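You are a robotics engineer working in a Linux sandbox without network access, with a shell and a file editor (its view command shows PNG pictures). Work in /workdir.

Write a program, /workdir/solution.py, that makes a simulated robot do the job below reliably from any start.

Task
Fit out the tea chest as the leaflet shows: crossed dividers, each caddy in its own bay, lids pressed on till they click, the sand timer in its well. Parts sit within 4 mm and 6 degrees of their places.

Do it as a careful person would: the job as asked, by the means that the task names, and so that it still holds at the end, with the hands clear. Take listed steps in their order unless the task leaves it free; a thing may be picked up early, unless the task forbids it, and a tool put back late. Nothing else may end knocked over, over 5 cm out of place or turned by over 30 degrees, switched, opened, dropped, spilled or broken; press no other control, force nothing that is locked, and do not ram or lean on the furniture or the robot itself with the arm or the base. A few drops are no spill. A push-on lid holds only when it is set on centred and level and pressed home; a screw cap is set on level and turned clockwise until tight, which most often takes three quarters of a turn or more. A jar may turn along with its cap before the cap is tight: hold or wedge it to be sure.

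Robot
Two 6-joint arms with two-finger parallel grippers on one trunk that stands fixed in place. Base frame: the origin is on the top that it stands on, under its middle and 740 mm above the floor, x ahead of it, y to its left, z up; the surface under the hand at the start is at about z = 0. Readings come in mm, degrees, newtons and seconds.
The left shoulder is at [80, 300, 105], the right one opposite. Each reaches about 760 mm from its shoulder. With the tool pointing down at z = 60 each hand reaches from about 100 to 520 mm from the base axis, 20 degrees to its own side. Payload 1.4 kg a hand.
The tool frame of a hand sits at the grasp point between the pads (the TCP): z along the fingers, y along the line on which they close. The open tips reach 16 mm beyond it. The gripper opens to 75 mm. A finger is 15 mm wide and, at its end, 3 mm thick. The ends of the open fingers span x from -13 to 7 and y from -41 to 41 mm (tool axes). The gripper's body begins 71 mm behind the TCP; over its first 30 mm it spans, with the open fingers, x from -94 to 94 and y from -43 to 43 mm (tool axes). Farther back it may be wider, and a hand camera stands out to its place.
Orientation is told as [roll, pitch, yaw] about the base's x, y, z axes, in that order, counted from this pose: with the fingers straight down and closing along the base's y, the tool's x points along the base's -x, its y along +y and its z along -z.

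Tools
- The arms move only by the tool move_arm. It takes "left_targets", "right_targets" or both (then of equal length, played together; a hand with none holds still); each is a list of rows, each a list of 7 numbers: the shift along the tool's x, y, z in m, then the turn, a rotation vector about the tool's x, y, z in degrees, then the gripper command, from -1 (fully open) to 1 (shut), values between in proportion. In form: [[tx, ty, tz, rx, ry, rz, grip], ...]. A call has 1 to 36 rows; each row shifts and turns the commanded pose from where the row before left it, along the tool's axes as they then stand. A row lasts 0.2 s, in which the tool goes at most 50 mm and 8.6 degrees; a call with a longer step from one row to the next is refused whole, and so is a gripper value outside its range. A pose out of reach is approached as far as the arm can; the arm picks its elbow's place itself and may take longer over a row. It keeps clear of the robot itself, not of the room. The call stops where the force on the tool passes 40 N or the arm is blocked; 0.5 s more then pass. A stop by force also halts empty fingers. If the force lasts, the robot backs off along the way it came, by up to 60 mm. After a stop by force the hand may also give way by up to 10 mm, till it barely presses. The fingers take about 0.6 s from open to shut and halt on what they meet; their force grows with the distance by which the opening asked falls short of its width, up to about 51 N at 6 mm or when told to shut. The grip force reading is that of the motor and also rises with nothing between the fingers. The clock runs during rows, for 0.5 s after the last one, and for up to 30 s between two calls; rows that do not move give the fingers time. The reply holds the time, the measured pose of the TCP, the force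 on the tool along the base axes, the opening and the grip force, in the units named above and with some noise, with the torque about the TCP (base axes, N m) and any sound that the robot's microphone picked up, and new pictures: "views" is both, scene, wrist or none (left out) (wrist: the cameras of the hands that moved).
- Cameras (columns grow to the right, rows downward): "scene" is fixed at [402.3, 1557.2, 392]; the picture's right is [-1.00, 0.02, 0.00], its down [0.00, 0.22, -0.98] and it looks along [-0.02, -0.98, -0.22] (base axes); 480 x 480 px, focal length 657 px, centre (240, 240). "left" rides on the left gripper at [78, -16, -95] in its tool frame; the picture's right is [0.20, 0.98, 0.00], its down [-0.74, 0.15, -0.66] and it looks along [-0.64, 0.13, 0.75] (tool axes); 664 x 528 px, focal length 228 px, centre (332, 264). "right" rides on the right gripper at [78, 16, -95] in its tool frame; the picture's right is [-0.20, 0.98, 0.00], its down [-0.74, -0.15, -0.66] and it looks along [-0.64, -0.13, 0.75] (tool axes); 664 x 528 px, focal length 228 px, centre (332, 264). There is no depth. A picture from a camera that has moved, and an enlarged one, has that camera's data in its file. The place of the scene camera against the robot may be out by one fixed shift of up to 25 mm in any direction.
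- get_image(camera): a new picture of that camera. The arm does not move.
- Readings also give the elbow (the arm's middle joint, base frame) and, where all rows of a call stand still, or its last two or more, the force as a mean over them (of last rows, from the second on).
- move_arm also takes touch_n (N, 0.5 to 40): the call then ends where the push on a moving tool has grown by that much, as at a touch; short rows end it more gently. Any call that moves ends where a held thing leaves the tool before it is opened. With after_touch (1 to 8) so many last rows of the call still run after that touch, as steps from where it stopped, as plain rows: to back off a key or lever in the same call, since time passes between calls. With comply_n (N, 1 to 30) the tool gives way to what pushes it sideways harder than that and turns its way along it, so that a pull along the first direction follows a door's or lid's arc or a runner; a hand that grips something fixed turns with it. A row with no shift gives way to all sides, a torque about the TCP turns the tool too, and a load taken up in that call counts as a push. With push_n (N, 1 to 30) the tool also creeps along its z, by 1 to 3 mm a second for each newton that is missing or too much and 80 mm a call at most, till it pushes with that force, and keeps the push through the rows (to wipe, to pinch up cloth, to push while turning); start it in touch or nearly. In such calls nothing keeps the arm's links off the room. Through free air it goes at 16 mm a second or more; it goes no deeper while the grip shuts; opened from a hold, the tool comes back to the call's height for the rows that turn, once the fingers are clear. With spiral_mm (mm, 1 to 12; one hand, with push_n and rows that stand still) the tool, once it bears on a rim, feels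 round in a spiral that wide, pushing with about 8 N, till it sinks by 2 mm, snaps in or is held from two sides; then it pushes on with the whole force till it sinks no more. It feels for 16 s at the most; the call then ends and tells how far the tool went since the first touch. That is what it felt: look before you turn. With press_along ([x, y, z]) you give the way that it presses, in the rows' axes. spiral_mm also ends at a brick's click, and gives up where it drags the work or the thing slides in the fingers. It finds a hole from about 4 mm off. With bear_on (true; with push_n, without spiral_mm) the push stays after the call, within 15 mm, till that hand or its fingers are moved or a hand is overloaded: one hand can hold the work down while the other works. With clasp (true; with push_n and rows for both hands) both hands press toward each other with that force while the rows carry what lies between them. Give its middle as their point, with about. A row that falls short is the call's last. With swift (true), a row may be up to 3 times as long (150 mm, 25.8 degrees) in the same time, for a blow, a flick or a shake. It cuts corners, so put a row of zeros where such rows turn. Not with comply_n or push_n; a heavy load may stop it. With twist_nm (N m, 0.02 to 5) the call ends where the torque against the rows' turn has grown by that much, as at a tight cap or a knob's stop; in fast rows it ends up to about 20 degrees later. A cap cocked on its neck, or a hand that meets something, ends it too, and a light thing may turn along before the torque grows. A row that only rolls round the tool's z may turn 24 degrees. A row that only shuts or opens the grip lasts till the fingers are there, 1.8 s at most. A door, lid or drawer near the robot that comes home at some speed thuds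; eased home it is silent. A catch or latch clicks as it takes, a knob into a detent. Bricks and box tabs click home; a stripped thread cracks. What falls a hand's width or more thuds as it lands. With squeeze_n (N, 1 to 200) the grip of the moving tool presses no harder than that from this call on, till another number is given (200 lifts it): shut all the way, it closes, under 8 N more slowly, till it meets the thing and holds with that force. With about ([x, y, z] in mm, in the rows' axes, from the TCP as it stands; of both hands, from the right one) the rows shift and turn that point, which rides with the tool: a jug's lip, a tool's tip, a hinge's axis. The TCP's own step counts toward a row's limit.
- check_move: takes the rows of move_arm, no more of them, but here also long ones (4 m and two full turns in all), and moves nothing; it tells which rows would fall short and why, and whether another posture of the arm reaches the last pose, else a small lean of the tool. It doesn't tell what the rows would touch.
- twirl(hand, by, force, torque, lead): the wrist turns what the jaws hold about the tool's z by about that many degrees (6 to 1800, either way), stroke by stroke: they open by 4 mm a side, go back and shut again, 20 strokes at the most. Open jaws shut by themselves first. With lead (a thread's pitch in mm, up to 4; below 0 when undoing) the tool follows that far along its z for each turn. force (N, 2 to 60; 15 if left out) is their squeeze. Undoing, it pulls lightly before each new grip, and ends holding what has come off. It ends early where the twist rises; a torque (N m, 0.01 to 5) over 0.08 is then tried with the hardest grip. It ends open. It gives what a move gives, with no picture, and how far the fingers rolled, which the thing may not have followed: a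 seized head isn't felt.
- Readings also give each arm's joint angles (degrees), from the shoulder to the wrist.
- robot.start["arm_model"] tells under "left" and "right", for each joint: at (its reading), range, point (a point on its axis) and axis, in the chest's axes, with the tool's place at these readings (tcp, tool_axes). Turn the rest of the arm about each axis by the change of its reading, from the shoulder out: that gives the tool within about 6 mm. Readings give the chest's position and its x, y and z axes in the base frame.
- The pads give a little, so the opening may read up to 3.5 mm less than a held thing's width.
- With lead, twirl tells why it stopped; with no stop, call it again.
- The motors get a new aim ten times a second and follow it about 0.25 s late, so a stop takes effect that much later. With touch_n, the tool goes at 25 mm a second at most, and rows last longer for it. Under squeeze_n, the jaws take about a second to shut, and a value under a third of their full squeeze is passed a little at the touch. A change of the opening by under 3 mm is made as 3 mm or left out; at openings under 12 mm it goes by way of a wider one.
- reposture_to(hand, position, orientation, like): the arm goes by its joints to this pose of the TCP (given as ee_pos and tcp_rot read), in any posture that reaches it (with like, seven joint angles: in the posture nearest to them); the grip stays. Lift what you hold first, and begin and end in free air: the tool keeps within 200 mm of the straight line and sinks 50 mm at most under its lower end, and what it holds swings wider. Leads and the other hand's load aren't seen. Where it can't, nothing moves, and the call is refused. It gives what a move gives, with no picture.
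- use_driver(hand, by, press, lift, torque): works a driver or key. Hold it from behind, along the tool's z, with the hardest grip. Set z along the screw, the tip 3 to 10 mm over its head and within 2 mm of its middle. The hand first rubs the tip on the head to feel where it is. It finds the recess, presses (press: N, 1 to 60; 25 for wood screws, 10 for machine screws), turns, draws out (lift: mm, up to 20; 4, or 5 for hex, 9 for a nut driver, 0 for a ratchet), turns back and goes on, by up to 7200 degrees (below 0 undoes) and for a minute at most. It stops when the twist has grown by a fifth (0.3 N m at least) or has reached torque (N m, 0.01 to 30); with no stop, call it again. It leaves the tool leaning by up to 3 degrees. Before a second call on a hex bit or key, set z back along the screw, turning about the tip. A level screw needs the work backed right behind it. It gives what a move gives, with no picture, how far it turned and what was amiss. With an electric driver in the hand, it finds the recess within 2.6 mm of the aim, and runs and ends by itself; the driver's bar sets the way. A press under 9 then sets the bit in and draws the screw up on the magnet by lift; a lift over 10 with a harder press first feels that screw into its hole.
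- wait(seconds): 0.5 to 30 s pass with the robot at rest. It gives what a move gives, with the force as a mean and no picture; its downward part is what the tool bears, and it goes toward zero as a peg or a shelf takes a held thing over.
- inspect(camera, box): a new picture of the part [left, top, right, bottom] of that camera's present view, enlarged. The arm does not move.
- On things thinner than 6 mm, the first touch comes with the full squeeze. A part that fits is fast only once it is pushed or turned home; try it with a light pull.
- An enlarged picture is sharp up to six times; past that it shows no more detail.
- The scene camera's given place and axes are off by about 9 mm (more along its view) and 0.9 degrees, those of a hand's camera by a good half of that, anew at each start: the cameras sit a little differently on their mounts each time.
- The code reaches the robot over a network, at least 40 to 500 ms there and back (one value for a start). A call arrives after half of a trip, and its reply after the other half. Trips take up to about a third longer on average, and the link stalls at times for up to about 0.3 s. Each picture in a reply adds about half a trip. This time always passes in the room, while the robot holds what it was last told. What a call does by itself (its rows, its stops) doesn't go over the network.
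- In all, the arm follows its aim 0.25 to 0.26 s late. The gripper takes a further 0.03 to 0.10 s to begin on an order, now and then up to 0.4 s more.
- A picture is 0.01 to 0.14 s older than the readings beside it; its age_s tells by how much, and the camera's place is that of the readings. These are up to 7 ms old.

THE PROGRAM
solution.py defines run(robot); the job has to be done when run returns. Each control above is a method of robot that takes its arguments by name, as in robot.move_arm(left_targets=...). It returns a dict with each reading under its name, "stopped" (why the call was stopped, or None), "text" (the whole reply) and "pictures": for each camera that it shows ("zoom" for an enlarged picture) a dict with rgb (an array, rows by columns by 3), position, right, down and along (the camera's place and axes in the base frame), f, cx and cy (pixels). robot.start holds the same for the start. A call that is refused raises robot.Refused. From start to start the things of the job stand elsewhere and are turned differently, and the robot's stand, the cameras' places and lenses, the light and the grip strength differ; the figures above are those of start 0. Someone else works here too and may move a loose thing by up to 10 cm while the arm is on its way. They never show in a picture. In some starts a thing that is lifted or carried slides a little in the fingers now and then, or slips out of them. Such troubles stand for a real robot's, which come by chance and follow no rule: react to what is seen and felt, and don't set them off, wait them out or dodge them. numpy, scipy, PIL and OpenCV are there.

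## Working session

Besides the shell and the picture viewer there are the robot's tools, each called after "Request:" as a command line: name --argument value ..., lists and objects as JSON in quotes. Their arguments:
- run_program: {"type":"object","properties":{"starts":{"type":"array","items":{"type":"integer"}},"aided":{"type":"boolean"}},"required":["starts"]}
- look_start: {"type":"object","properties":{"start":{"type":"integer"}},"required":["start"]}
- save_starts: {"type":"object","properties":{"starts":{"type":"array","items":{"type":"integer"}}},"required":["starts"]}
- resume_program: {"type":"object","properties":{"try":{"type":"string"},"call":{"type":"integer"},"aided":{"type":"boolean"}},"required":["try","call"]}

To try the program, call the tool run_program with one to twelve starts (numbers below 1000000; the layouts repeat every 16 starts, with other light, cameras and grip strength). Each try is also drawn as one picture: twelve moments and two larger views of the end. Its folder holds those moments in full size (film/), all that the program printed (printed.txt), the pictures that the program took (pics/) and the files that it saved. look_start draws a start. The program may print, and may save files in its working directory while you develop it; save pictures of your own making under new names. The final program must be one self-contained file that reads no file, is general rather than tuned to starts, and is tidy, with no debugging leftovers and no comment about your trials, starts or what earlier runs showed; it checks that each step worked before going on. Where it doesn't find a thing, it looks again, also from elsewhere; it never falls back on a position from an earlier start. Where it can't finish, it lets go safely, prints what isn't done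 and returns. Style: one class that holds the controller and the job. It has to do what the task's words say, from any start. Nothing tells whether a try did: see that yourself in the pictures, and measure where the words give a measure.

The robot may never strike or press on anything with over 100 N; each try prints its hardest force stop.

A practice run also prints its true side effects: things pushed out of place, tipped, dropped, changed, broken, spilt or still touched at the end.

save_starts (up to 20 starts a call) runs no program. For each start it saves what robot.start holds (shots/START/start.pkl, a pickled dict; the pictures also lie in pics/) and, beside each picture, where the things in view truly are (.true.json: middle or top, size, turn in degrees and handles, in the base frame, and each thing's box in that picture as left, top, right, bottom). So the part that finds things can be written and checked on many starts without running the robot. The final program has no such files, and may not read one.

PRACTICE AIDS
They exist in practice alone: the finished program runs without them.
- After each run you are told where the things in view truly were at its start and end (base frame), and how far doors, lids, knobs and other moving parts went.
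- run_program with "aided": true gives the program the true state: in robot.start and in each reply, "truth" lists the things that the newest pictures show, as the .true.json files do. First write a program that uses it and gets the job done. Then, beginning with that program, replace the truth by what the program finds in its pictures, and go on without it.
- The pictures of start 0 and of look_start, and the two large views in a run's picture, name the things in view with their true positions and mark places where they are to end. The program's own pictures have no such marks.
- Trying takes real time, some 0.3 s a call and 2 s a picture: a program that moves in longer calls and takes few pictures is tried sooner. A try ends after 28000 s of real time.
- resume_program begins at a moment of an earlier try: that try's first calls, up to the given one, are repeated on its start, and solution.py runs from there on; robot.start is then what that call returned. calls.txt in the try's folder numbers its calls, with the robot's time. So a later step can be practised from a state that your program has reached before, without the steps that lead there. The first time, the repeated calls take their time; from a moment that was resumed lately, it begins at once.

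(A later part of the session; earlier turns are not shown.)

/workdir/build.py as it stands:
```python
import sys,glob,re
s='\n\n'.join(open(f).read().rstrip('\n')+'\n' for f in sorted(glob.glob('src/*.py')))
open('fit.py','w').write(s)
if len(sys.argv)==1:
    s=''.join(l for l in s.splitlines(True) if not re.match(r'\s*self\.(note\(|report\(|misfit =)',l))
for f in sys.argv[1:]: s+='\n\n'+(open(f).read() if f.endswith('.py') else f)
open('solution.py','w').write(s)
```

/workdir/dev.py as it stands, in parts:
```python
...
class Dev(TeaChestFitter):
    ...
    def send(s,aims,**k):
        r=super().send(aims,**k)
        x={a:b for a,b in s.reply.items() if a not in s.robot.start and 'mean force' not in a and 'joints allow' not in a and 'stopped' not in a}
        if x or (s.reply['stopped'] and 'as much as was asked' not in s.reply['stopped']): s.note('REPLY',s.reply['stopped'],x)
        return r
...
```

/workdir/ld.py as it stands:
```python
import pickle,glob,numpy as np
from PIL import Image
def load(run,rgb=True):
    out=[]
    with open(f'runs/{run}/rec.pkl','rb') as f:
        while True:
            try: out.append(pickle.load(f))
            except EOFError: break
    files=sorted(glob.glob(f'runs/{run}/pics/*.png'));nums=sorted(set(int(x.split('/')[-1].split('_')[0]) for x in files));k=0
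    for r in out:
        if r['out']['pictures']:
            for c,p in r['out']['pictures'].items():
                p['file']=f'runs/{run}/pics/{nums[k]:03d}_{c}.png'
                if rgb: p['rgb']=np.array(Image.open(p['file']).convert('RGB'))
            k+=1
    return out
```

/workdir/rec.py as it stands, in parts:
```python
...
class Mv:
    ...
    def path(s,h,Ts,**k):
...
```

Request:
run_program --starts '[210,213,215,217,218,219]' --aided true

```text
start 210: the program ran to its end; ended at 920 s after 578 calls; force stops 0; side effects: none; picture: runs/038_start210/film.png
truly, at the start (base frame, mm): tea chest middle [384.0, 153.0, 26.0], turned 18.0 degrees; pale divider middle [510.0, 378.0, 30.0], turned -70.0 degrees; dark divider middle [461.0, 361.0, 30.0], turned -70.0 degrees; tea caddy middle [146.0, 263.0, 37.0], turned 138.0 degrees; tea caddy middle [276.0, -57.0, 37.0], turned 78.0 degrees; tea caddy middle [214.0, 80.0, 37.0], turned 104.0 degrees; tea caddy middle [103.0, -118.0, 37.0], turned -171.0 degrees; sand timer middle [197.0, 196.0, 39.0], turned -73.0 degrees; caddy lid middle [783.0, 395.0, 14.0], turned 69.0 degrees; caddy lid middle [768.0, 506.0, 14.0], turned 175.0 degrees; caddy lid middle [568.0, 237.0, 14.0], turned -130.0 degrees; caddy lid middle [643.0, 538.0, 14.0], turned 165.0 degrees; divider stand middle [485.0, 370.0, 10.0], turned -160.0 degrees; leaflet middle [548.0, -22.0, 133.0], turned -140.0 degrees
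truly, at the end (base frame, mm): tea chest middle [385.0, 153.0, 26.0], turned 18.0 degrees; pale divider middle [363.0, 147.0, 31.0], turned 18.0 degrees; dark divider middle [364.0, 147.0, 31.0], turned -72.0 degrees; tea caddy middle [328.0, 166.0, 46.0], turned 19.0 degrees; tea caddy middle [381.0, 184.0, 46.0], turned 18.0 degrees; tea caddy middle [346.0, 108.0, 46.0], turned 15.0 degrees; tea caddy middle [402.0, 126.0, 46.0], turned 18.0 degrees; sand timer middle [448.0, 174.0, 48.0], turned -79.0 degrees; caddy lid middle [381.0, 184.0, 90.0], turned 10.0 degrees; caddy lid middle [402.0, 126.0, 90.0], turned 121.0 degrees; caddy lid middle [328.0, 166.0, 90.0], turned -164.0 degrees; caddy lid middle [346.0, 108.0, 90.0], turned 107.0 degrees; divider stand middle [486.0, 369.0, 10.0], turned -160.0 degrees

start 213: the program ran to its end; ended at 713 s after 480 calls; force stops 0; side effects: none; picture: runs/038_start213/film.png
truly, at the start (base frame, mm): tea chest middle [375.0, 97.0, 26.0], turned 26.0 degrees; pale divider middle [401.0, 356.0, 30.0], turned -48.0 degrees; dark divider middle [363.0, 321.0, 30.0], turned -48.0 degrees; tea caddy middle [386.0, -151.0, 37.0], turned 131.0 degrees; tea caddy middle [264.0, 209.0, 37.0], turned 49.0 degrees; tea caddy middle [207.0, 19.0, 37.0], turned 49.0 degrees; tea caddy middle [128.0, 82.0, 37.0], turned 118.0 degrees; sand timer middle [137.0, -206.0, 39.0], turned -72.0 degrees; caddy lid middle [586.0, 418.0, 14.0], turned -76.0 degrees; caddy lid middle [653.0, 551.0, 14.0], turned 124.0 degrees; caddy lid middle [473.0, 238.0, 14.0], turned 14.0 degrees; caddy lid middle [323.0, 444.0, 14.0], turned -176.0 degrees; divider stand middle [382.0, 338.0, 10.0], turned -138.0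 degrees; leaflet middle [626.0, -31.0, 133.0], turned -134.0 degrees
truly, at the end (base frame, mm): tea chest middle [376.0, 97.0, 26.0], turned 26.0 degrees; pale divider middle [355.0, 87.0, 31.0], turned 26.0 degrees; dark divider middle [355.0, 87.0, 31.0], turned -64.0 degrees; tea caddy middle [315.0, 101.0, 46.0], turned 25.0 degrees; tea caddy middle [368.0, 126.0, 46.0], turned 26.0 degrees; tea caddy middle [343.0, 48.0, 46.0], turned 26.0 degrees; tea caddy middle [396.0, 75.0, 46.0], turned 28.0 degrees; sand timer middle [436.0, 126.0, 48.0], turned -25.0 degrees; caddy lid middle [343.0, 48.0, 90.0], turned -122.0 degrees; caddy lid middle [396.0, 75.0, 90.0], turned 57.0 degrees; caddy lid middle [315.0, 101.0, 90.0], turned -13.0 degrees; caddy lid middle [368.0, 126.0, 90.0], turned 121.0 degrees; divider stand middle [382.0, 338.0, 10.0], turned -138.0 degrees

start 215: the program ran to its end; ended at 869 s after 582 calls; force stops 0; side effects: none; picture: runs/038_start215/film.png
truly, at the start (base frame, mm): tea chest middle [435.0, 125.0, 26.0], turned 147.0 degrees; pale divider middle [429.0, 422.0, 30.0], turned -9.0 degrees; dark divider middle [421.0, 371.0, 30.0], turned -9.0 degrees; tea caddy middle [144.0, -54.0, 37.0], turned -109.0 degrees; tea caddy middle [226.0, -18.0, 37.0], turned 139.0 degrees; tea caddy middle [190.0, 140.0, 37.0], turned 74.0 degrees; tea caddy middle [255.0, 64.0, 37.0], turned 117.0 degrees; sand timer middle [304.0, 16.0, 39.0], turned -23.0 degrees; caddy lid middle [788.0, 294.0, 14.0], turned 116.0 degrees; caddy lid middle [762.0, 392.0, 14.0], turned 73.0 degrees; caddy lid middle [515.0, 506.0, 14.0], turned 25.0 degrees; caddy lid middle [646.0, 458.0, 14.0], turned 45.0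 degrees; divider stand middle [425.0, 397.0, 10.0], turned -99.0 degrees; leaflet middle [651.0, -8.0, 133.0], turned -135.0 degrees
truly, at the end (base frame, mm): tea chest middle [435.0, 125.0, 26.0], turned 147.0 degrees; pale divider middle [454.0, 113.0, 31.0], turned -33.0 degrees; dark divider middle [454.0, 113.0, 31.0], turned 57.0 degrees; tea caddy middle [464.0, 72.0, 46.0], turned 147.0 degrees; tea caddy middle [412.0, 104.0, 46.0], turned 147.0 degrees; tea caddy middle [497.0, 121.0, 46.0], turned 147.0 degrees; tea caddy middle [445.0, 153.0, 46.0], turned 146.0 degrees; sand timer middle [378.0, 162.0, 48.0], turned 8.0 degrees; caddy lid middle [445.0, 153.0, 90.0], turned 91.0 degrees; caddy lid middle [497.0, 121.0, 90.0], turned 46.0 degrees; caddy lid middle [464.0, 72.0, 90.0], turned -31.0 degrees; caddy lid middle [412.0, 104.0, 90.0], turned 21.0 degrees; divider stand middle [425.0, 395.0, 10.0], turned -99.0 degrees

start 217: the program ran to its end; ended at 793 s after 496 calls; force stops 0; side effects: none; picture: runs/038_start217/film.png
truly, at the start (base frame, mm): tea chest middle [261.0, 338.0, 26.0], turned -60.0 degrees; pale divider middle [454.0, 265.0, 30.0], turned -39.0 degrees; dark divider middle [421.0, 224.0, 30.0], turned -39.0 degrees; tea caddy middle [149.0, 174.0, 37.0], turned -89.0 degrees; tea caddy middle [382.0, 77.0, 37.0], turned -4.0 degrees; tea caddy middle [134.0, 65.0, 37.0], turned 116.0 degrees; tea caddy middle [117.0, -68.0, 37.0], turned 145.0 degrees; sand timer middle [286.0, 101.0, 39.0], turned 20.0 degrees; caddy lid middle [510.0, 371.0, 14.0], turned 31.0 degrees; caddy lid middle [420.0, 440.0, 14.0], turned -81.0 degrees; caddy lid middle [639.0, 591.0, 14.0], turned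 -117.0 degrees; caddy lid middle [700.0, 402.0, 14.0], turned 76.0 degrees; divider stand middle [437.0, 244.0, 10.0], turned -129.0 degrees; leaflet middle [507.0, -40.0, 133.0], turned -139.0 degrees
truly, at the end (base frame, mm): tea chest middle [262.0, 338.0, 26.0], turned -60.0 degrees; pale divider middle [250.0, 357.0, 31.0], turned -60.0 degrees; dark divider middle [250.0, 357.0, 31.0], turned 30.0 degrees; tea caddy middle [261.0, 396.0, 46.0], turned -61.0 degrees; tea caddy middle [290.0, 346.0, 46.0], turned -60.0 degrees; tea caddy middle [210.0, 367.0, 46.0], turned -61.0 degrees; tea caddy middle [239.0, 316.0, 46.0], turned -60.0 degrees; sand timer middle [294.0, 280.0, 48.0], turned 61.0 degrees; caddy lid middle [290.0, 346.0, 90.0], turned 35.0 degrees; caddy lid middle [261.0, 396.0, 90.0], turned -44.0 degrees; caddy lid middle [239.0, 316.0, 90.0], turned -148.0 degrees; caddy lid middle [210.0, 367.0, 90.0], turned 69.0 degrees; divider stand middle [437.0, 244.0, 10.0], turned -129.0 degrees; leaflet middle [507.0, -40.0, 133.0], turned -139.0 degrees

start 218: the program ran to its end; ended at 760 s after 466 calls; force stops 1, the hardest at 40 N; side effects: none; picture: runs/038_start218/film.png
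truly, at the start (base frame, mm): tea chest middle [272.0, -340.0, 26.0], turned 105.0 degrees; pale divider middle [203.0, -53.0, 30.0], turned 31.0 degrees; dark divider middle [230.0, -98.0, 30.0], turned 31.0 degrees; tea caddy middle [444.0, -237.0, 37.0], turned -126.0 degrees; tea caddy middle [357.0, -110.0, 37.0], turned 136.0 degrees; tea caddy middle [391.0, -496.0, 37.0], turned -83.0 degrees; tea caddy middle [522.0, -403.0, 37.0], turned 20.0 degrees; sand timer middle [483.0, -181.0, 39.0], turned 156.0 degrees; caddy lid middle [80.0, -92.0, 14.0], turned 16.0 degrees; caddy lid middle [245.0, 110.0, 14.0], turned 105.0 degrees; caddy lid middle [-1.0, 156.0, 14.0], turned 153.0 degrees; caddy lid middle [316.0, -11.0, 14.0], turned -59.0 degrees; leaflet middle [622.0, -73.0, 133.0], turned -43.0 degrees; divider stand middle [216.0, -75.0, 10.0], turned -59.0 degrees
truly, at the end (base frame, mm): tea chest middle [272.0, -340.0, 26.0], turned 105.0 degrees; pale divider middle [277.0, -362.0, 31.0], turned -75.0 degrees; dark divider middle [277.0, -361.0, 31.0], turned 15.0 degrees; tea caddy middle [257.0, -396.0, 46.0], turned 106.0 degrees; tea caddy middle [241.0, -340.0, 46.0], turned 106.0 degrees; tea caddy middle [312.0, -383.0, 46.0], turned 105.0 degrees; tea caddy middle [299.0, -325.0, 46.0], turned 102.0 degrees; sand timer middle [253.0, -274.0, 48.0], turned 125.0 degrees; caddy lid middle [257.0, -396.0, 90.0], turned -22.0 degrees; caddy lid middle [312.0, -383.0, 90.0], turned 26.0 degrees; caddy lid middle [299.0, -325.0, 90.0], turned 8.0 degrees; caddy lid middle [241.0, -340.0, 90.0], turned -123.0 degrees; divider stand middle [217.0, -76.0, 10.0], turned -59.0 degrees

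start 219: the program ran to its end; ended at 829 s after 550 calls; force stops 0; side effects: none; picture: runs/038_start219/film.png
truly, at the start (base frame, mm): tea chest middle [378.0, 146.0, 26.0], turned -41.0 degrees; pale divider middle [408.0, 411.0, 30.0], turned -29.0 degrees; dark divider middle [383.0, 365.0, 30.0], turned -29.0 degrees; tea caddy middle [329.0, -18.0, 37.0], turned 42.0 degrees; tea caddy middle [241.0, 55.0, 37.0], turned 33.0 degrees; tea caddy middle [257.0, 303.0, 37.0], turned 86.0 degrees; tea caddy middle [159.0, -7.0, 37.0], turned -75.0 degrees; sand timer middle [119.0, 166.0, 39.0], turned -125.0 degrees; caddy lid middle [778.0, 351.0, 14.0], turned -19.0 degrees; caddy lid middle [567.0, 313.0, 14.0], turned 87.0 degrees; caddy lid middle [592.0, 578.0, 14.0], turned 123.0 degrees; caddy lid middle [672.0, 515.0, 14.0], turned 39.0 degrees; divider stand middle [396.0, 388.0, 10.0], turned -119.0 degrees; leaflet middle [538.0, -46.0, 133.0], turned -135.0 degrees
truly, at the end (base frame, mm): tea chest middle [378.0, 146.0, 26.0], turned -41.0 degrees; pale divider middle [361.0, 161.0, 31.0], turned -41.0 degrees; dark divider middle [360.0, 161.0, 31.0], turned 49.0 degrees; tea caddy middle [357.0, 203.0, 46.0], turned -42.0 degrees; tea caddy middle [402.0, 163.0, 46.0], turned -41.0 degrees; tea caddy middle [318.0, 157.0, 46.0], turned -41.0 degrees; tea caddy middle [364.0, 117.0, 46.0], turned -41.0 degrees; sand timer middle [429.0, 100.0, 48.0], turned -129.0 degrees; caddy lid middle [402.0, 163.0, 90.0], turned -30.0 degrees; caddy lid middle [357.0, 203.0, 90.0], turned 75.0 degrees; caddy lid middle [318.0, 157.0, 90.0], turned 74.0 degrees; caddy lid middle [364.0, 117.0, 90.0], turned -18.0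 degrees; divider stand middle [396.0, 388.0, 10.0], turned -119.0 degrees; leaflet middle [538.0, -46.0, 133.0], turned -135.0 degrees
```

```bash
cd /workdir && ./fl 038; grep -h -B6 -A6 "REPLY" runs/038_start218/log.txt | cut -c1-220 | head -60; cat ok.py
```

```text
== runs/038_start210
[304] Missing('the lid 1')
[329] rest 0 [580 500 ] 8.02
[429] rest 0 [580 500 ] 8.06
[497] rest 0 [540 240 ] 7.34
[579] END 11 919.50
== runs/038_start213
[399] rest 0 [440 479] 5.16
[481] END 11 712.90
== runs/038_start215
[230] Missing('the yellow caddy')
[367] rest 0 [560 360 ] 6.18
[434] rest 0 [540 320 ] 5.51
[501] rest 0 [540 320 ] 5.95
[583] END 11 868.80
== runs/038_start217
[361] rest 0 [500 399] 8.34
[414] rest 0 [480 459] 7.97
[497] END 11 792.90
== runs/038_start218
[137] Missing('the green caddy')
[309] REPLY stopped in row 1 (right hand): the force on the tool passed its limit at 40 N (the r
[310] REPLY None {'stops so far': '1, the hardest at 40 N'}
[463] REPLY stopped in row 8 (right hand): the force on the tool changed by as much as was asked
[464] REPLY None {'stops so far': '1, the hardest at 40 N'}
[467] END 11 759.80
== runs/038_start219
[347] rest 0 [460 499] 4.60
[399] rest 0 [460 499] 8.66
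[468] rest 0 [540 299] 5.82
[551] END 11 828.60
[301 54s]  fit lid 2 q0.94 c0.89 sh1.00 [ 1.  -0.  -1.6 -0.1  0.1  0. ]
[301 54s]  fit lid 3 q0.95 c0.87 sh1.00 [ 2.2  2.4 -2.8 -0.1 -0.1  0. ]
[301 54s]  fit stand q0.99 c1.00 sh0.29 [ 0.8 -0.6 -0.3 -0.  -0.  -0. ]
[303 54s]  fit lid 2 q0.93 c0.98 sh1.00 [-1.5  0.1  0.6  0.1  0.3  0. ]
[305 54s]  fit lid 2 q0.92 c0.92 sh1.00 [0.5 2.1 0.1 0.1 0.2 0. ]
[307 54s]  fit lid 2 q0.93 c0.98 sh0.90 [-0.1 -0.6  0.6  0.2  0.2  0. ]
[309 54s] REPLY stopped in row 1 (right hand): the force on the tool passed its limit at 40 N (the readings are from after the stop); the commanded pose is now the measured one {'stops so far': '1, the hardest at 40 N'}
[309 54s] closed 14.70 [ 1.57  0.72  0.7  -0.03  0.08  0.21]
[310 54s] REPLY None {'stops so far': '1, the hardest at 40 N'}
[311 54s]  fit lid 2 q0.94 c0.95 sh0.72 [-1.4 -0.2 -0.1 -0.   0.2  0. ]
[312 55s] REPLY None {'stops so far': '1, the hardest at 40 N'}
[313 55s]  fit green caddy q0.95 c0.45 sh0.41 [-2.1 -1.2  2.   0.2  0.1 -0. ]
[314 55s]  fit lid 2 q0.92 c0.55 sh0.72 [ 0.2  0.  -0.4  0.   0.1 -0. ]
[315 55s] REPLY None {'stops so far': '1, the hardest at 40 N'}
[316 55s]  fit lid 2 q0.93 c0.54 sh0.72 [ 0.   0.  -0.1 -0.  -0.   0. ]
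[316 55s]  fit green caddy q0.97 c0.51 sh0.40 [-0.7 -0.4  0.3  0.1  0.1 -0. ]
[317 55s] REPLY None {'stops so far': '1, the hardest at 40 N'}
[318 55s] REPLY None {'stops so far': '1, the hardest at 40 N'}
[319 55s] REPLY None {'stops so far': '1, the hardest at 40 N'}
[319 55s]   wiggle 2.50 [-0.08  0.35  4.22  0.17  0.03  0.49]
[320 55s] REPLY None {'stops so far': '1, the hardest at 40 N'}
[320 55s]   wiggle 2.50 [-0.63  0.02  1.13 -0.11  0.21  0.27]
[320 55s] down [-0.63  0.02  1.13 -0.11  0.21  0.27]
[321 55s] REPLY None {'stops so far': '1, the hardest at 40 N'}
[322 55s] REPLY None {'stops so far': '1, the hardest at 40 N'}
[323 55s] REPLY None {'heard': 'snap', 'stops so far': '1, the hardest at 40 N'}
[323 55s] pressed 14 {'lid 2'}
[324 55s] REPLY None {'stops so far': '1, the hardest at 40 N'}
[325 55s] REPLY None {'stops so far': '1, the hardest at 40 N'}
[326 55s] REPLY None {'stops so far': '1, the hardest at 40 N'}
[328 56s] plan lid 3 120 0.05 0.08 15
[329 56s] REPLY None {'stops so far': '1, the hardest at 40 N'}
[330 56s] REPLY None {'stops so far': '1, the hardest at 40 N'}
[331 56s]  fit lid 3 q0.84 c0.96 sh1.00 [ 0.5 -0.9 -1.   0.1  0.1  0. ]
[332 56s]  fit lid 3 q0.96 c0.89 sh1.00 [ 0.8 -0.1 -1.3  0.1  0.1  0. ]
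[332 56s]  fit stand q0.00 c0.00 sh0.00 [-0.  0.  0.  0.  0.  0.]
[333 56s] REPLY None {'stops so far': '1, the hardest at 40 N'}
[334 56s]  fit lid 3 q0.91 c0.98 sh1.00 [-0.6 -0.6  1.9  0.1  0.   0. ]
[335 56s] REPLY None {'stops so far': '1, the hardest at 40 N'}
[336 56s]  fit lid 3 q0.94 c0.97 sh1.00 [ 0.   0.4 -0.8  0.2  0.1  0. ]
[337 56s] REPLY None {'stops so far': '1, the hardest at 40 N'}
[338 56s]  fit lid 3 q0.94 c0.96 sh0.94 [-0.3 -0.2  0.1  0.1  0.2  0. ]
[339 56s] REPLY None {'stops so far': '1, the hardest at 40 N'}
[340 56s] REPLY None {'stops so far': '1, the hardest at 40 N'}
[340 56s] closed 14.50 [-0.32 -0.19  0.02 -0.12 -0.07  0.08]
[341 56s] REPLY None {'stops so far': '1, the hardest at 40 N'}
[342 56s]  fit lid 3 q0.95 c0.95 sh0.74 [-0.9 -0.2  0.2 -0.1  0.2  0. ]
[343 57s] REPLY None {'stops so far': '1, the hardest at 40 N'}
[344 57s]  fit blue caddy q0.93 c0.27 sh0.43 [-0.3  0.5 -0.4 -0.   0.1  0. ]
[345 57s]  fit lid 3 q0.98 c0.85 sh0.74 [ 0.1  0.  -0.1 -0.1 -0.1  0. ]
[346 57s] REPLY None {'stops so far': '1, the hardest at 40 N'}
[347 57s]  fit lid 3 q0.97 c0.83 sh0.74 [ 0.  0.  0. -0.  0.  0.]
[347 57s]  fit blue caddy q0.97 c0.27 sh0.38 [-0.5  0.1 -0.   0.   0.1  0. ]
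[348 57s] REPLY None {'stops so far': '1, the hardest at 40 N'}
[349 57s] REPLY None {'stops so far': '1, the hardest at 40 N'}
[350 57s] REPLY None {'stops so far': '1, the hardest at 40 N'}
[350 57s]   wiggle 2.50 [-0.08 -0.48  4.19 -0.06  0.01  0.  ]
[351 57s] REPLY None {'stops so far': '1, the hardest at 40 N'}
[351 57s]   wiggle 2.50 [-0.06  0.02  0.76 -0.04 -0.29 -0.06]
[351 57s] down [-0.06  0.02  0.76 -0.04 -0.29 -0.06]
import sys,glob,numpy as np
from ld import load
w=lambda a,p=360:(a+p/2)%p-p/2
for d in sorted(glob.glob('runs/'+sys.argv[1]+'*')):
    t=open(d+'/printed.txt').read().strip()
    if t: print(d,t[:300])
```

```bash
cd /workdir && sed -i "s/and 'stopped' not in a}/and 'stopped' not in a and 'stops so far' not in a}/" dev.py && python - <<'E'
from ld import load
import numpy as np
R=load('038_start218',False)
for r in R[303:311]:
    o=r['out'];print(r['n'],r['name'],{k:v for k,v in r['args'].items() if 'targets' not in k},o.get('right_ee_pos'),o.get('right_wrist_force'),o.get('right_opening'),o.get('right_grasp_force'),o.get('right_joint angles'),o.get('stopped'))
    print([ (t['centre'],t.get('tilt')) for t in o.get('truth',[]) if t['name']=='caddy lid'][:4])
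print(R[308]['out']['text'][:900])
E
./ex 038_start218 296 301 160 | grep -v " fit"
```

```text
303 move_arm {} [311.0, -13.3, 58.7] [0.7, -0.1, 1.0] 39.6 0.1 [48.7, 19.6, 0.0, 96.0, 48.0, 89.1, -2.5] None
[([80.0, -92.0, 14.0], 0), ([245.0, 110.0, 14.0], 0), ([-1.0, 156.0, 14.0], 0), ([316.0, -11.0, 14.0], 0)]
304 inspect {'camera': 'right', 'box': [249, 139, 415, 271]} None None None None None None
[([80.0, -92.0, 14.0], 0), ([245.0, 110.0, 14.0], 0), ([-1.0, 156.0, 14.0], 0), ([316.0, -11.0, 14.0], 0)]
305 move_arm {'touch_n': 6} [312.2, -8.4, 35.5] [-0.5, -0.4, 0.9] 39.6 0.1 [48.9, 22.1, 0.0, 98.1, 43.7, 89.1, -1.9] None
[([80.0, -92.0, 14.0], 0), ([245.0, 110.0, 14.0], 0), ([-1.0, 156.0, 14.0], 0), ([316.0, -11.0, 14.0], 0)]
306 inspect {'camera': 'right', 'box': [249, 164, 415, 296]} None None None None None None
[([80.0, -92.0, 14.0], 0), ([245.0, 110.0, 14.0], 0), ([-1.0, 156.0, 14.0], 0), ([316.0, -11.0, 14.0], 0)]
307 move_arm {'touch_n': 6} [313.0, -8.4, 31.2] [-0.8, -1.7, 0.8] 39.6 0.2 [48.9, 22.4, 0.0, 98.6, 42.8, 89.1, -1.8] None
[([80.0, -92.0, 14.0], 0), ([245.0, 110.0, 14.0], 0), ([-1.0, 156.0, 14.0], 0), ([316.0, -11.0, 14.0], 0)]
308 move_arm {'squeeze_n': 40} [314.1, -7.1, 31.9] [1.3, 1.4, 2.8] 14.7 18.3 [48.9, 22.2, 0.0, 98.7, 42.3, 89.2, -1.9] stopped in row 1 (right hand): the force on the tool passed its limit at 40 N (the readings are from after the stop); the commanded pose is now the measured one
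[([80.0, -92.0, 14.0], 0), ([245.0, 110.0, 14.0], 0), ([-1.0, 156.0, 14.0], 0), ([316.0, -10.0, 14.0], 1)]
309 move_arm {} [312.9, -8.4, 49.6] [2.2, 1.2, 0.7] 14.7 38.0 [48.9, 21.3, 0.0, 95.9, 46.6, 89.2, -1.9] None
[([80.0, -92.0, 14.0], 0), ([245.0, 110.0, 14.0], 0), ([-1.0, 156.0, 14.0], 0), ([315.0, -11.0, 32.0], 0)]
310 inspect {'camera': 'right', 'box': [248, 167, 414, 299]} None None None None None None
[([80.0, -92.0, 14.0], 0), ([245.0, 110.0, 14.0], 0), ([-1.0, 156.0, 14.0], 0), ([314.0, -12.0, 32.0], 1)]
clock: 506.3
left_ee_pos: [219.9, 299.5, 237.2]
left_tcp_rot: [0.3, -25.1, 0.6]
left_wrist_force: [0.0, 0.8, 0.8]
left_mean force: [0.11, -0.06, -0.12]
left_ft_torque: [0.0, 0.0, -0.01]
left_opening: 75.0
left_grasp_force: 0.1
left_joint angles: [0.8, -30.0, 0.0, 100.0, 84.9, 90.9, 1.3]
left_elbow: [-52.1, 302.1, 333.9]
right_ee_pos: [314.1, -7.1, 31.9]
right_tcp_rot: [0.2, -16.7, 50.9]
right_wrist_force: [1.3, 1.4, 2.8]
right_mean force: [-0.13, -0.78, 2.17]
right_ft_torque: [-0.06, 0.01, 0.0]
right_opening: 14.7
right_grasp_force: 18.3
right_joint angles: [48.9, 22.2, 0.0, 98.7, 42.3, 89.2, -1.9]
right_elbow: [138.9, -210.0, 349.2]
right joints allow a turn about the tool's z of: [120.0, -120.0]
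chest position: [-0.2, 0.2, 105.1]
chest axes: [[1.0, 0.0, 0.0], [0.0, 1.0, 0.0], [0.0, 0.0, 1.0]]
stops so far: 1, the hardest at 40 N
stopped in row 1 (right hand): the force on the tool pass
[296] label green caddy 1.26 172 [-1.3 1.2 -2.1 -0.4]
[296] twist green caddy 0.60 1.00
[298] plan lid 2 120 0.05 0.02 15
```

```bash
cd /workdir && python - <<'E'
from ld import load
import glob,re,os
n=0
for d in sorted(glob.glob('runs/0[123]*')):
    if not os.path.exists(d+'/rec.pkl'): continue
    try: R=load(d[5:],False)
    except Exception as e: continue
    n+=1
    for r in R:
        s=r['out'].get('stopped')
        if s and 'limit' in s: print(d[5:],r['n'],{k:v for k,v in r['args'].items() if 'targets' not in k and k!='press_along'},re.search(r'at \d+ N',s).group(0),r['out'].get('left_opening'),r['out'].get('right_opening'))
print(n)
E
```

```text
038_start218 308 {'squeeze_n': 40} at 40 N 75.0 14.7
83
```

```bash
cd /workdir && ls runs/038_start218 | grep -v "^o0" ; ls runs/038_start218/film; tail -3 runs/038_start218/calls.txt | cut -c1-200; python build.py && python lint.py && cp solution.py final_v1.py; df -h . | tail -1
```

```text
calls.txt
film
film.png
fits.pkl
log.txt
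pics
printed.txt
rec.pkl
solution.py
00_0s.png
01_26s.png
02_75s.png
03_112s.png
04_142s.png
05_182s.png
06_257s.png
07_318s.png
08_397s.png
09_494s.png
10_685s.png
11_760s.png
464 756.9 s move_arm
465 757.1 s inspect
466 759.8 s move_arm
undefined set() unread {'__init__', 'run'}
1889 lines 98 over 100
/dev/vda        252G  9.4G   72G  12% /
```

Request:
run_program --starts '[300,301,302,303,304,305]'

```text
start 300: the program ran to its end; ended at 799 s after 499 calls; force stops 0; side effects: none; picture: runs/039_start300/film.png
truly, at the start (base frame, mm): tea chest middle [365.0, -134.0, 26.0], turned 87.0 degrees; pale divider middle [236.0, 44.0, 30.0], turned 41.0 degrees; dark divider middle [270.0, 6.0, 30.0], turned 41.0 degrees; tea caddy middle [514.0, -248.0, 37.0], turned -13.0 degrees; tea caddy middle [586.0, -436.0, 37.0], turned -115.0 degrees; tea caddy middle [342.0, -433.0, 37.0], turned 99.0 degrees; tea caddy middle [629.0, -267.0, 37.0], turned 57.0 degrees; sand timer middle [468.0, -360.0, 39.0], turned -147.0 degrees; caddy lid middle [285.0, 145.0, 14.0], turned 140.0 degrees; caddy lid middle [86.0, 102.0, 14.0], turned -69.0 degrees; caddy lid middle [-14.0, 141.0, 14.0], turned -2.0 degrees; caddy lid middle [32.0, -149.0, 14.0], turned 36.0 degrees; divider stand middle [253.0, 25.0, 10.0], turned -49.0 degrees; leaflet middle [638.0, -36.0, 133.0], turned -47.0 degrees
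truly, at the end (base frame, mm): tea chest middle [365.0, -134.0, 26.0], turned 87.0 degrees; pale divider middle [364.0, -157.0, 31.0], turned 87.0 degrees; dark divider middle [364.0, -157.0, 31.0], turned -3.0 degrees; tea caddy middle [332.0, -185.0, 46.0], turned 88.0 degrees; tea caddy middle [337.0, -125.0, 46.0], turned 86.0 degrees; tea caddy middle [392.0, -186.0, 46.0], turned 88.0 degrees; tea caddy middle [396.0, -128.0, 46.0], turned 85.0 degrees; sand timer middle [369.0, -66.0, 48.0], turned -112.0 degrees; caddy lid middle [337.0, -125.0, 90.0], turned 103.0 degrees; caddy lid middle [392.0, -186.0, 90.0], turned -155.0 degrees; caddy lid middle [396.0, -128.0, 90.0], turned -119.0 degrees; caddy lid middle [332.0, -185.0, 90.0], turned 9.0 degrees; divider stand middle [253.0, 26.0, 10.0], turned -49.0 degrees

start 301: the program ran to its end; ended at 791 s after 461 calls; force stops 0; side effects: none; picture: runs/039_start301/film.png
truly, at the start (base frame, mm): tea chest middle [350.0, -206.0, 26.0], turned 178.0 degrees; pale divider middle [315.0, -5.0, 30.0], turned 4.0 degrees; dark divider middle [318.0, -56.0, 30.0], turned 4.0 degrees; tea caddy middle [214.0, -494.0, 37.0], turned 49.0 degrees; tea caddy middle [339.0, -488.0, 37.0], turned 75.0 degrees; tea caddy middle [300.0, -344.0, 37.0], turned 172.0 degrees; tea caddy middle [545.0, -589.0, 37.0], turned 6.0 degrees; sand timer middle [428.0, -416.0, 39.0], turned -26.0 degrees; caddy lid middle [220.0, 159.0, 14.0], turned -90.0 degrees; caddy lid middle [327.0, 169.0, 14.0], turned 3.0 degrees; caddy lid middle [494.0, -68.0, 14.0], turned -147.0 degrees; caddy lid middle [170.0, -40.0, 14.0], turned -148.0 degrees; leaflet middle [660.0, -312.0, 133.0], turned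 -93.0 degrees; divider stand middle [316.0, -30.0, 10.0], turned -86.0 degrees
truly, at the end (base frame, mm): tea chest middle [350.0, -206.0, 26.0], turned 178.0 degrees; pale divider middle [373.0, -207.0, 31.0], turned -2.0 degrees; dark divider middle [372.0, -207.0, 31.0], turned 88.0 degrees; tea caddy middle [400.0, -237.0, 46.0], turned 178.0 degrees; tea caddy middle [341.0, -235.0, 46.0], turned 179.0 degrees; tea caddy middle [405.0, -177.0, 46.0], turned 176.0 degrees; tea caddy middle [345.0, -176.0, 46.0], turned 178.0 degrees; sand timer middle [282.0, -204.0, 48.0], turned 19.0 degrees; caddy lid middle [405.0, -177.0, 90.0], turned -136.0 degrees; caddy lid middle [345.0, -176.0, 90.0], turned -27.0 degrees; caddy lid middle [341.0, -235.0, 90.0], turned -162.0 degrees; caddy lid middle [400.0, -237.0, 90.0], turned 156.0 degrees; divider stand middle [316.0, -30.0, 10.0], turned -86.0 degrees

start 302: the program ran to its end; ended at 1090 s after 607 calls; force stops 0; side effects: none; picture: runs/039_start302/film.png
truly, at the start (base frame, mm): tea chest middle [298.0, 200.0, 26.0], turned -42.0 degrees; pale divider middle [565.0, 281.0, 30.0], turned -53.0 degrees; dark divider middle [523.0, 250.0, 30.0], turned -53.0 degrees; tea caddy middle [162.0, -193.0, 37.0], turned -131.0 degrees; tea caddy middle [97.0, 69.0, 37.0], turned 137.0 degrees; tea caddy middle [363.0, 26.0, 37.0], turned 120.0 degrees; tea caddy middle [166.0, -36.0, 37.0], turned 32.0 degrees; sand timer middle [333.0, -48.0, 39.0], turned -172.0 degrees; caddy lid middle [756.0, 216.0, 14.0], turned 35.0 degrees; caddy lid middle [659.0, 454.0, 14.0], turned 60.0 degrees; caddy lid middle [536.0, 409.0, 14.0], turned -156.0 degrees; caddy lid middle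 [386.0, 364.0, 14.0], turned -85.0 degrees; divider stand middle [544.0, 265.0, 10.0], turned -143.0 degrees; leaflet middle [601.0, -19.0, 133.0], turned -130.0 degrees
truly, at the end (base frame, mm): tea chest middle [298.0, 200.0, 26.0], turned -42.0 degrees; pale divider middle [281.0, 215.0, 31.0], turned -42.0 degrees; dark divider middle [281.0, 215.0, 31.0], turned 48.0 degrees; tea caddy middle [280.0, 257.0, 46.0], turned -41.0 degrees; tea caddy middle [321.0, 217.0, 46.0], turned -40.0 degrees; tea caddy middle [238.0, 212.0, 46.0], turned -42.0 degrees; tea caddy middle [283.0, 173.0, 46.0], turned -45.0 degrees; sand timer middle [348.0, 155.0, 48.0], turned -148.0 degrees; caddy lid middle [238.0, 212.0, 90.0], turned 18.0 degrees; caddy lid middle [283.0, 173.0, 90.0], turned 62.0 degrees; caddy lid middle [321.0, 217.0, 90.0], turned -178.0 degrees; caddy lid middle [280.0, 257.0, 90.0], turned -84.0 degrees; divider stand middle [546.0, 267.0, 10.0], turned -143.0 degrees

start 303: the program ran to its end; ended at 497 s after 306 calls; force stops 0; side effects: none; picture: runs/039_start303/film.png
truly, at the start (base frame, mm): tea chest middle [373.0, -133.0, 26.0], turned -45.0 degrees; pale divider middle [166.0, -13.0, 30.0], turned 74.0 degrees; dark divider middle [216.0, -27.0, 30.0], turned 74.0 degrees; tea caddy middle [533.0, -222.0, 37.0], turned -176.0 degrees; tea caddy middle [330.0, -275.0, 37.0], turned 5.0 degrees; tea caddy middle [435.0, -304.0, 37.0], turned -117.0 degrees; tea caddy middle [597.0, -350.0, 37.0], turned 97.0 degrees; sand timer middle [722.0, -389.0, 39.0], turned -122.0 degrees; caddy lid middle [186.0, -203.0, 14.0], turned 31.0 degrees; caddy lid middle [245.0, 107.0, 14.0], turned -83.0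 degrees; caddy lid middle [337.0, 61.0, 14.0], turned -168.0 degrees; caddy lid middle [11.0, 123.0, 14.0], turned 51.0 degrees; leaflet middle [558.0, 88.0, 133.0], turned -41.0 degrees; divider stand middle [191.0, -20.0, 10.0], turned -16.0 degrees
truly, at the end (base frame, mm): tea chest middle [371.0, -134.0, 26.0], turned -44.0 degrees; pale divider middle [354.0, -119.0, 31.0], turned -44.0 degrees; dark divider middle [355.0, -119.0, 31.0], turned 46.0 degrees; tea caddy middle [354.0, -80.0, 46.0], turned -41.0 degrees; tea caddy middle [330.0, -275.0, 37.0], turned 5.0 degrees; tea caddy middle [314.0, -122.0, 46.0], turned -35.0 degrees; tea caddy middle [597.0, -350.0, 37.0], turned 97.0 degrees; sand timer middle [722.0, -389.0, 39.0], turned -122.0 degrees; caddy lid middle [186.0, -203.0, 14.0], turned 31.0 degrees; caddy lid middle [245.0, 107.0, 14.0], turned -83.0 degrees; caddy lid middle [337.0, 61.0, 14.0], turned -168.0 degrees; caddy lid middle [11.0, 123.0, 14.0], turned 51.0 degrees; divider stand middle [191.0, -20.0, 10.0], turned -16.0 degrees; leaflet middle [558.0, 88.0, 133.0], turned -41.0 degrees
Stopped: there is no room to put the red caddy down.
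Not done: the red caddy is not fitted.
Not done: the green caddy is not fitted.
Not done: the yellow caddy is not fitted.
Not done: the lid 1 is not fitted.
Not done: the lid 2 is not fitted.
Not done: the lid 3 is not fitted.
Not done: the lid 4 is not fitted.
Not done: the sand timer is not fitted.

start 304: the program ran to its end; ended at 887 s after 572 calls; force stops 0; side effects: none; picture: runs/039_start304/film.png
truly, at the start (base frame, mm): tea chest middle [379.0, 189.0, 26.0], turned -127.0 degrees; pale divider middle [559.0, 328.0, 30.0], turned -56.0 degrees; dark divider middle [516.0, 299.0, 30.0], turned -56.0 degrees; tea caddy middle [247.0, 308.0, 37.0], turned -170.0 degrees; tea caddy middle [174.0, 206.0, 37.0], turned 58.0 degrees; tea caddy middle [267.0, -2.0, 37.0], turned -145.0 degrees; tea caddy middle [213.0, 93.0, 37.0], turned 163.0 degrees; sand timer middle [136.0, -17.0, 39.0], turned 28.0 degrees; caddy lid middle [349.0, 409.0, 14.0], turned -52.0 degrees; caddy lid middle [642.0, 593.0, 14.0], turned 68.0 degrees; caddy lid middle [486.0, 459.0, 14.0], turned 160.0 degrees; caddy lid middle [465.0, 578.0, 14.0], turned -58.0 degrees; divider stand middle [537.0, 314.0, 10.0], turned -146.0 degrees; leaflet middle [603.0, 70.0, 133.0], turned -124.0 degrees
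truly, at the end (base frame, mm): tea chest middle [379.0, 189.0, 26.0], turned -127.0 degrees; pale divider middle [392.0, 207.0, 31.0], turned 53.0 degrees; dark divider middle [392.0, 207.0, 31.0], turned -37.0 degrees; tea caddy middle [435.0, 215.0, 46.0], turned -126.0 degrees; tea caddy middle [398.0, 167.0, 46.0], turned -127.0 degrees; tea caddy middle [387.0, 248.0, 46.0], turned -126.0 degrees; tea caddy middle [351.0, 202.0, 46.0], turned -128.0 degrees; sand timer middle [339.0, 136.0, 48.0], turned 68.0 degrees; caddy lid middle [435.0, 215.0, 90.0], turned -78.0 degrees; caddy lid middle [351.0, 202.0, 90.0], turned 37.0 degrees; caddy lid middle [398.0, 167.0, 90.0], turned 115.0 degrees; caddy lid middle [387.0, 248.0, 90.0], turned -99.0 degrees; divider stand middle [537.0, 314.0, 10.0], turned -146.0 degrees

start 305: the program ran to its end; ended at 670 s after 487 calls; force stops 0; side effects: none; picture: runs/039_start305/film.png
truly, at the start (base frame, mm): tea chest middle [265.0, 173.0, 26.0], turned -53.0 degrees; pale divider middle [476.0, 281.0, 30.0], turned -46.0 degrees; dark divider middle [439.0, 245.0, 30.0], turned -46.0 degrees; tea caddy middle [87.0, -155.0, 37.0], turned -102.0 degrees; tea caddy middle [360.0, 330.0, 37.0], turned -59.0 degrees; tea caddy middle [229.0, 1.0, 37.0], turned -47.0 degrees; tea caddy middle [325.0, -128.0, 37.0], turned -127.0 degrees; caddy lid middle [504.0, 453.0, 14.0], turned 75.0 degrees; caddy lid middle [749.0, 372.0, 14.0], turned 128.0 degrees; caddy lid middle [471.0, 127.0, 14.0], turned 131.0 degrees; caddy lid middle [623.0, 265.0, 14.0], turned 24.0 degrees; divider stand middle [457.0, 263.0, 10.0], turned -136.0 degrees; leaflet middle [603.0, -39.0, 133.0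], turned -134.0 degrees
truly, at the end (base frame, mm): tea chest middle [265.0, 173.0, 26.0], turned -53.0 degrees; pale divider middle [251.0, 191.0, 31.0], turned -53.0 degrees; dark divider middle [251.0, 191.0, 31.0], turned 37.0 degrees; tea caddy middle [259.0, 233.0, 46.0], turned -53.0 degrees; tea caddy middle [291.0, 185.0, 46.0], turned -55.0 degrees; tea caddy middle [209.0, 197.0, 46.0], turned -54.0 degrees; tea caddy middle [243.0, 150.0, 46.0], turned -53.0 degrees; sand timer middle [305.0, 120.0, 48.0], turned 29.0 degrees; caddy lid middle [209.0, 197.0, 90.0], turned 28.0 degrees; caddy lid middle [243.0, 150.0, 90.0], turned 82.0 degrees; caddy lid middle [259.0, 233.0, 90.0], turned 131.0 degrees; caddy lid middle [291.0, 185.0, 90.0], turned 1.0 degrees; divider stand middle [457.0, 263.0, 10.0], turned -136.0 degrees
```

```bash
cd /workdir && awk '{print $4}' runs/039_start303/calls.txt | cat -n | sed -n '150,310p' | awk '{printf "%s:%s ",$1,substr($2,1,3)}'; echo; sed -n '170,215p' runs/039_start303/calls.txt | cut -c1-150; ls runs/039_start303/pics | tail -30 | tr '\n' ' '; python build.py dev.py
```

```text
150:ins 151:mov 152:mov 153:mov 154:ins 155:mov 156:ins 157:ins 158:mov 159:ins 160:mov 161:mov 162:mov 163:mov 164:mov 165:mov 166:mov 167:ins 168:che 169:mov 170:mov 171:ins 172:ins 173:che 174:che 175:mov 176:ins 177:get 178:mov 179:ins 180:mov 181:ins 182:mov 183:ins 184:mov 185:mov 186:mov 187:ins 188:mov 189:ins 190:ins 191:mov 192:ins 193:mov 194:mov 195:mov 196:mov 197:mov 198:mov 199:mov 200:ins 201:ins 202:mov 203:ins 204:mov 205:mov 206:mov 207:mov 208:mov 209:mov 210:mov 211:mov 212:mov 213:mov 214:mov 215:mov 216:ins 217:ins 218:mov 219:ins 220:ins 221:mov 222:mov 223:mov 224:mov 225:mov 226:mov 227:mov 228:mov 229:mov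 230:mov 231:mov 232:mov 233:ins 234:ins 235:mov 236:ins 237:ins 238:mov 239:mov 240:mov 241:mov 242:mov 243:mov 244:mov 245:mov 246:mov 247:mov 248:mov 249:mov 250:ins 251:ins 252:mov 253:ins 254:ins 255:mov 256:mov 257:mov 258:mov 259:mov 260:mov 261:mov 262:mov 263:mov 264:mov 265:mov 266:mov 267:ins 268:ins 269:mov 270:ins 271:ins 272:mov 273:mov 274:mov 275:mov 276:mov 277:mov 278:mov 279:mov 280:mov 281:mov 282:mov 283:mov 284:mov 285:ins 286:ins 287:mov 288:ins 289:ins 290:mov 291:mov 292:mov 293:mov 294:mov 295:mov 296:mov 297:mov 298:mov 299:mov 300:mov 301:mov 302:ins 303:mov 304:mov 305:mov 306:mov 
170 270.2 s move_arm
171 270.4 s inspect
172 270.7 s inspect
173 271.2 s check_move
174 271.4 s check_move
175 275.4 s move_arm
176 275.6 s inspect
177 275.9 s get_image
178 278.2 s move_arm
179 278.4 s inspect
180 279.6 s move_arm
181 279.7 s inspect
182 281.9 s move_arm
183 282.0 s inspect
184 283.6 s move_arm
185 285.9 s move_arm
186 287.3 s move_arm
187 287.5 s inspect
188 295.2 s move_arm
189 295.3 s inspect
190 295.6 s inspect
191 297.9 s move_arm
192 298.0 s inspect
193 300.4 s move_arm
194 301.5 s move_arm
195 303.7 s move_arm
196 306.0 s move_arm
197 308.5 s move_arm
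198 310.7 s move_arm
199 312.2 s move_arm
200 312.3 s inspect
201 312.6 s inspect
202 314.0 s move_arm
203 314.1 s inspect
204 315.3 s move_arm
205 316.4 s move_arm
206 318.6 s move_arm
207 320.2 s move_arm
208 322.4 s move_arm
209 323.7 s move_arm
210 325.9 s move_arm
211 327.1 s move_arm
212 329.5 s move_arm
213 330.8 s move_arm
214 333.1 s move_arm
215 335.4 s move_arm
271_zoom.json 271_zoom.png 272_zoom.json 272_zoom.png 286_zoom.json 286_zoom.png 287_zoom.json 287_zoom.png 289_zoom.json 289_zoom.png 290_zoom.json 290_zoom.png 305_zoom.json 305_zoom.png 306_zoom.json 306_zoom.png 308_zoom.json 308_zoom.png 309_zoom.json 309_zoom.png 324_zoom.json 324_zoom.png 325_zoom.json 325_zoom.png 327_zoom.json 327_zoom.png 328_zoom.json 328_zoom.png 342_zoom.json 342_zoom.png 
```

View /workdir/runs/039_start303/film.png

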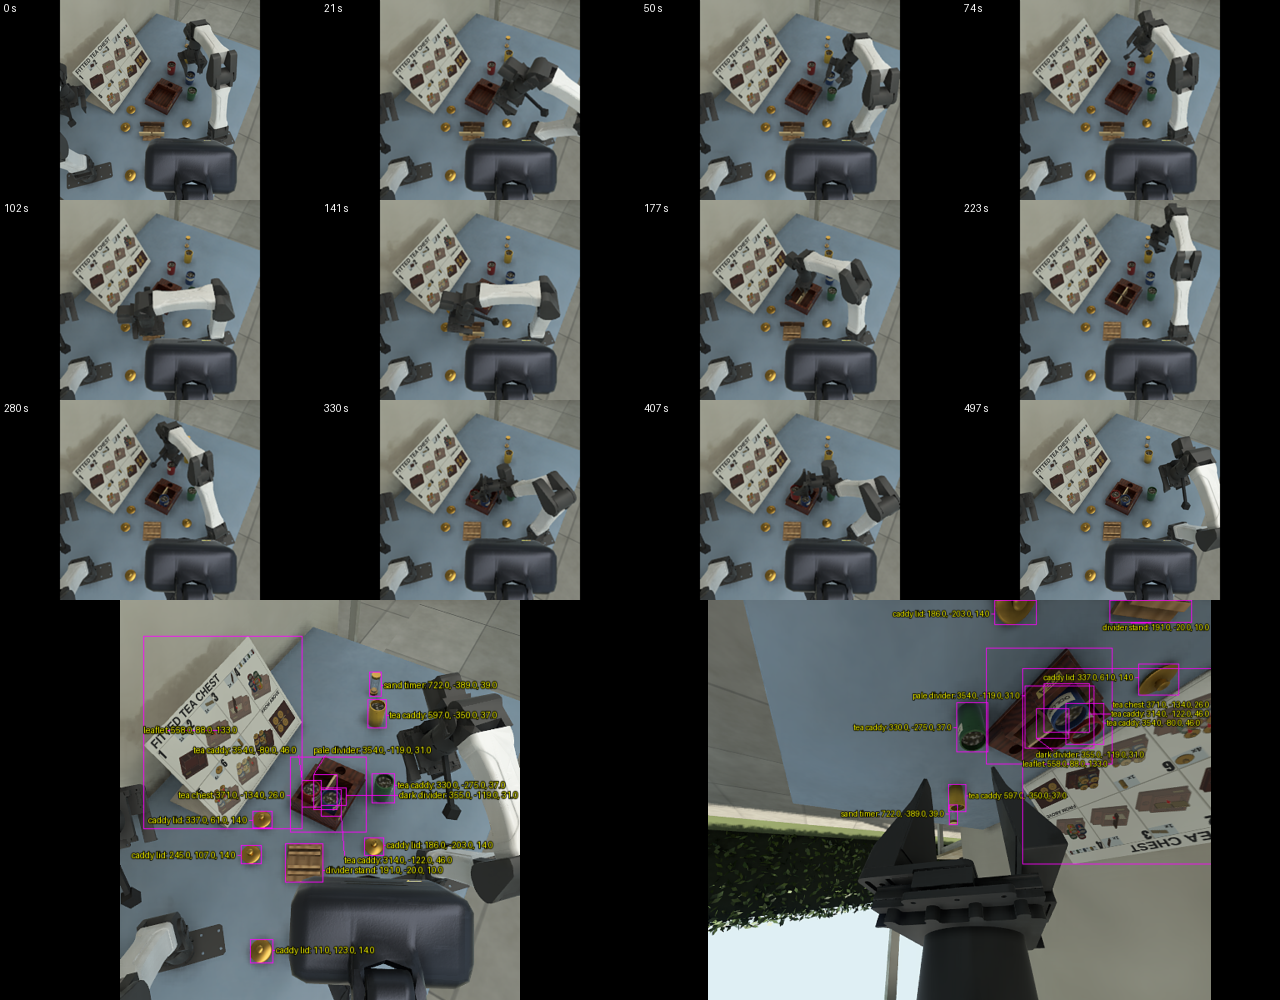

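Request:
run_program --starts '[303]' --aided true

```text
start 303: the program ran to its end; ended at 741 s after 518 calls; force stops 0; side effects: none; picture: runs/040_start303/film.png
truly, at the start (base frame, mm): tea chest middle [373.0, -133.0, 26.0], turned -45.0 degrees; pale divider middle [166.0, -13.0, 30.0], turned 74.0 degrees; dark divider middle [216.0, -27.0, 30.0], turned 74.0 degrees; tea caddy middle [533.0, -222.0, 37.0], turned -176.0 degrees; tea caddy middle [330.0, -275.0, 37.0], turned 5.0 degrees; tea caddy middle [435.0, -304.0, 37.0], turned -117.0 degrees; tea caddy middle [597.0, -350.0, 37.0], turned 97.0 degrees; sand timer middle [722.0, -389.0, 39.0], turned -122.0 degrees; caddy lid middle [186.0, -203.0, 14.0], turned 31.0 degrees; caddy lid middle [245.0, 107.0, 14.0], turned -83.0 degrees; caddy lid middle [337.0, 61.0, 14.0], turned -168.0 degrees; caddy lid middle [11.0, 123.0, 14.0], turned 51.0 degrees; leaflet middle [558.0, 88.0, 133.0], turned -41.0 degrees; divider stand middle [191.0, -20.0, 10.0], turned -16.0 degrees
truly, at the end (base frame, mm): tea chest middle [373.0, -132.0, 26.0], turned -45.0 degrees; pale divider middle [357.0, -117.0, 31.0], turned -45.0 degrees; dark divider middle [357.0, -117.0, 31.0], turned 45.0 degrees; tea caddy middle [359.0, -76.0, 46.0], turned -44.0 degrees; tea caddy middle [399.0, -118.0, 46.0], turned -45.0 degrees; tea caddy middle [315.0, -117.0, 46.0], turned -44.0 degrees; tea caddy middle [357.0, -158.0, 46.0], turned -45.0 degrees; sand timer middle [421.0, -181.0, 48.0], turned -94.0 degrees; caddy lid middle [359.0, -76.0, 90.0], turned -6.0 degrees; caddy lid middle [315.0, -117.0, 90.0], turned -104.0 degrees; caddy lid middle [399.0, -118.0, 90.0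], turned 168.0 degrees; caddy lid middle [357.0, -158.0, 90.0], turned -62.0 degrees; divider stand middle [190.0, -20.0, 10.0], turned -16.0 degrees; leaflet middle [558.0, 88.0, 133.0], turned -41.0 degrees
```

```bash
cd /workdir && ls runs/039_start303/pics/*.png | tail -45 | xargs -n1 basename | tr '\n' ' '; cat mont.py; cat runs/039_start303/pics/271_zoom.json; head -5 runs/039_start303/calls.txt
```

```text
170_zoom.png 171_right.png 174_zoom.png 176_zoom.png 178_zoom.png 182_zoom.png 185_zoom.png 186_zoom.png 188_zoom.png 197_zoom.png 201_zoom.png 202_zoom.png 206_zoom.png 207_right.png 209_zoom.png 212_zoom.png 214_zoom.png 218_zoom.png 221_zoom.png 222_zoom.png 224_zoom.png 233_zoom.png 234_zoom.png 236_zoom.png 250_zoom.png 251_zoom.png 253_zoom.png 254_zoom.png 268_zoom.png 269_zoom.png 271_zoom.png 272_zoom.png 286_zoom.png 287_zoom.png 289_zoom.png 290_zoom.png 305_zoom.png 306_zoom.png 308_zoom.png 309_zoom.png 324_zoom.png 325_zoom.png 327_zoom.png 328_zoom.png 342_zoom.png import sys,numpy as np
from PIL import Image
def mont(files,out,cols=3,size=None):
    ims=[Image.open(f).convert('RGB') if isinstance(f,str) else Image.fromarray(f) for f in files]
    if size: ims=[i.resize((int(i.width*size),int(i.height*size)),Image.LANCZOS) for i in ims]
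    w=max(i.width for i in ims);h=max(i.height for i in ims)
    rows=(len(ims)+cols-1)//cols
    M=Image.new('RGB',(w*min(cols,len(ims)),h*rows))
    for k,i in enumerate(ims): M.paste(i,((k%cols)*w,(k//cols)*h))
    M.save(out)
if __name__=='__main__':
    mont(sys.argv[4:],sys.argv[1],int(sys.argv[2]),float(sys.argv[3]))
{"position": [307.9, -172.4, 72.0], "right": [-0.9433, 0.298, 0.146], "down": [-0.0464, -0.554, 0.8313], "along": [0.3287, 0.7774, 0.5364], "f": 381.4, "cx": 422.5, "cy": 442.7, "age_s": 0.016}1 1.6 s move_arm
2 4.0 s move_arm
3 5.1 s move_arm
4 5.2 s get_image
5 7.4 s move_arm
```

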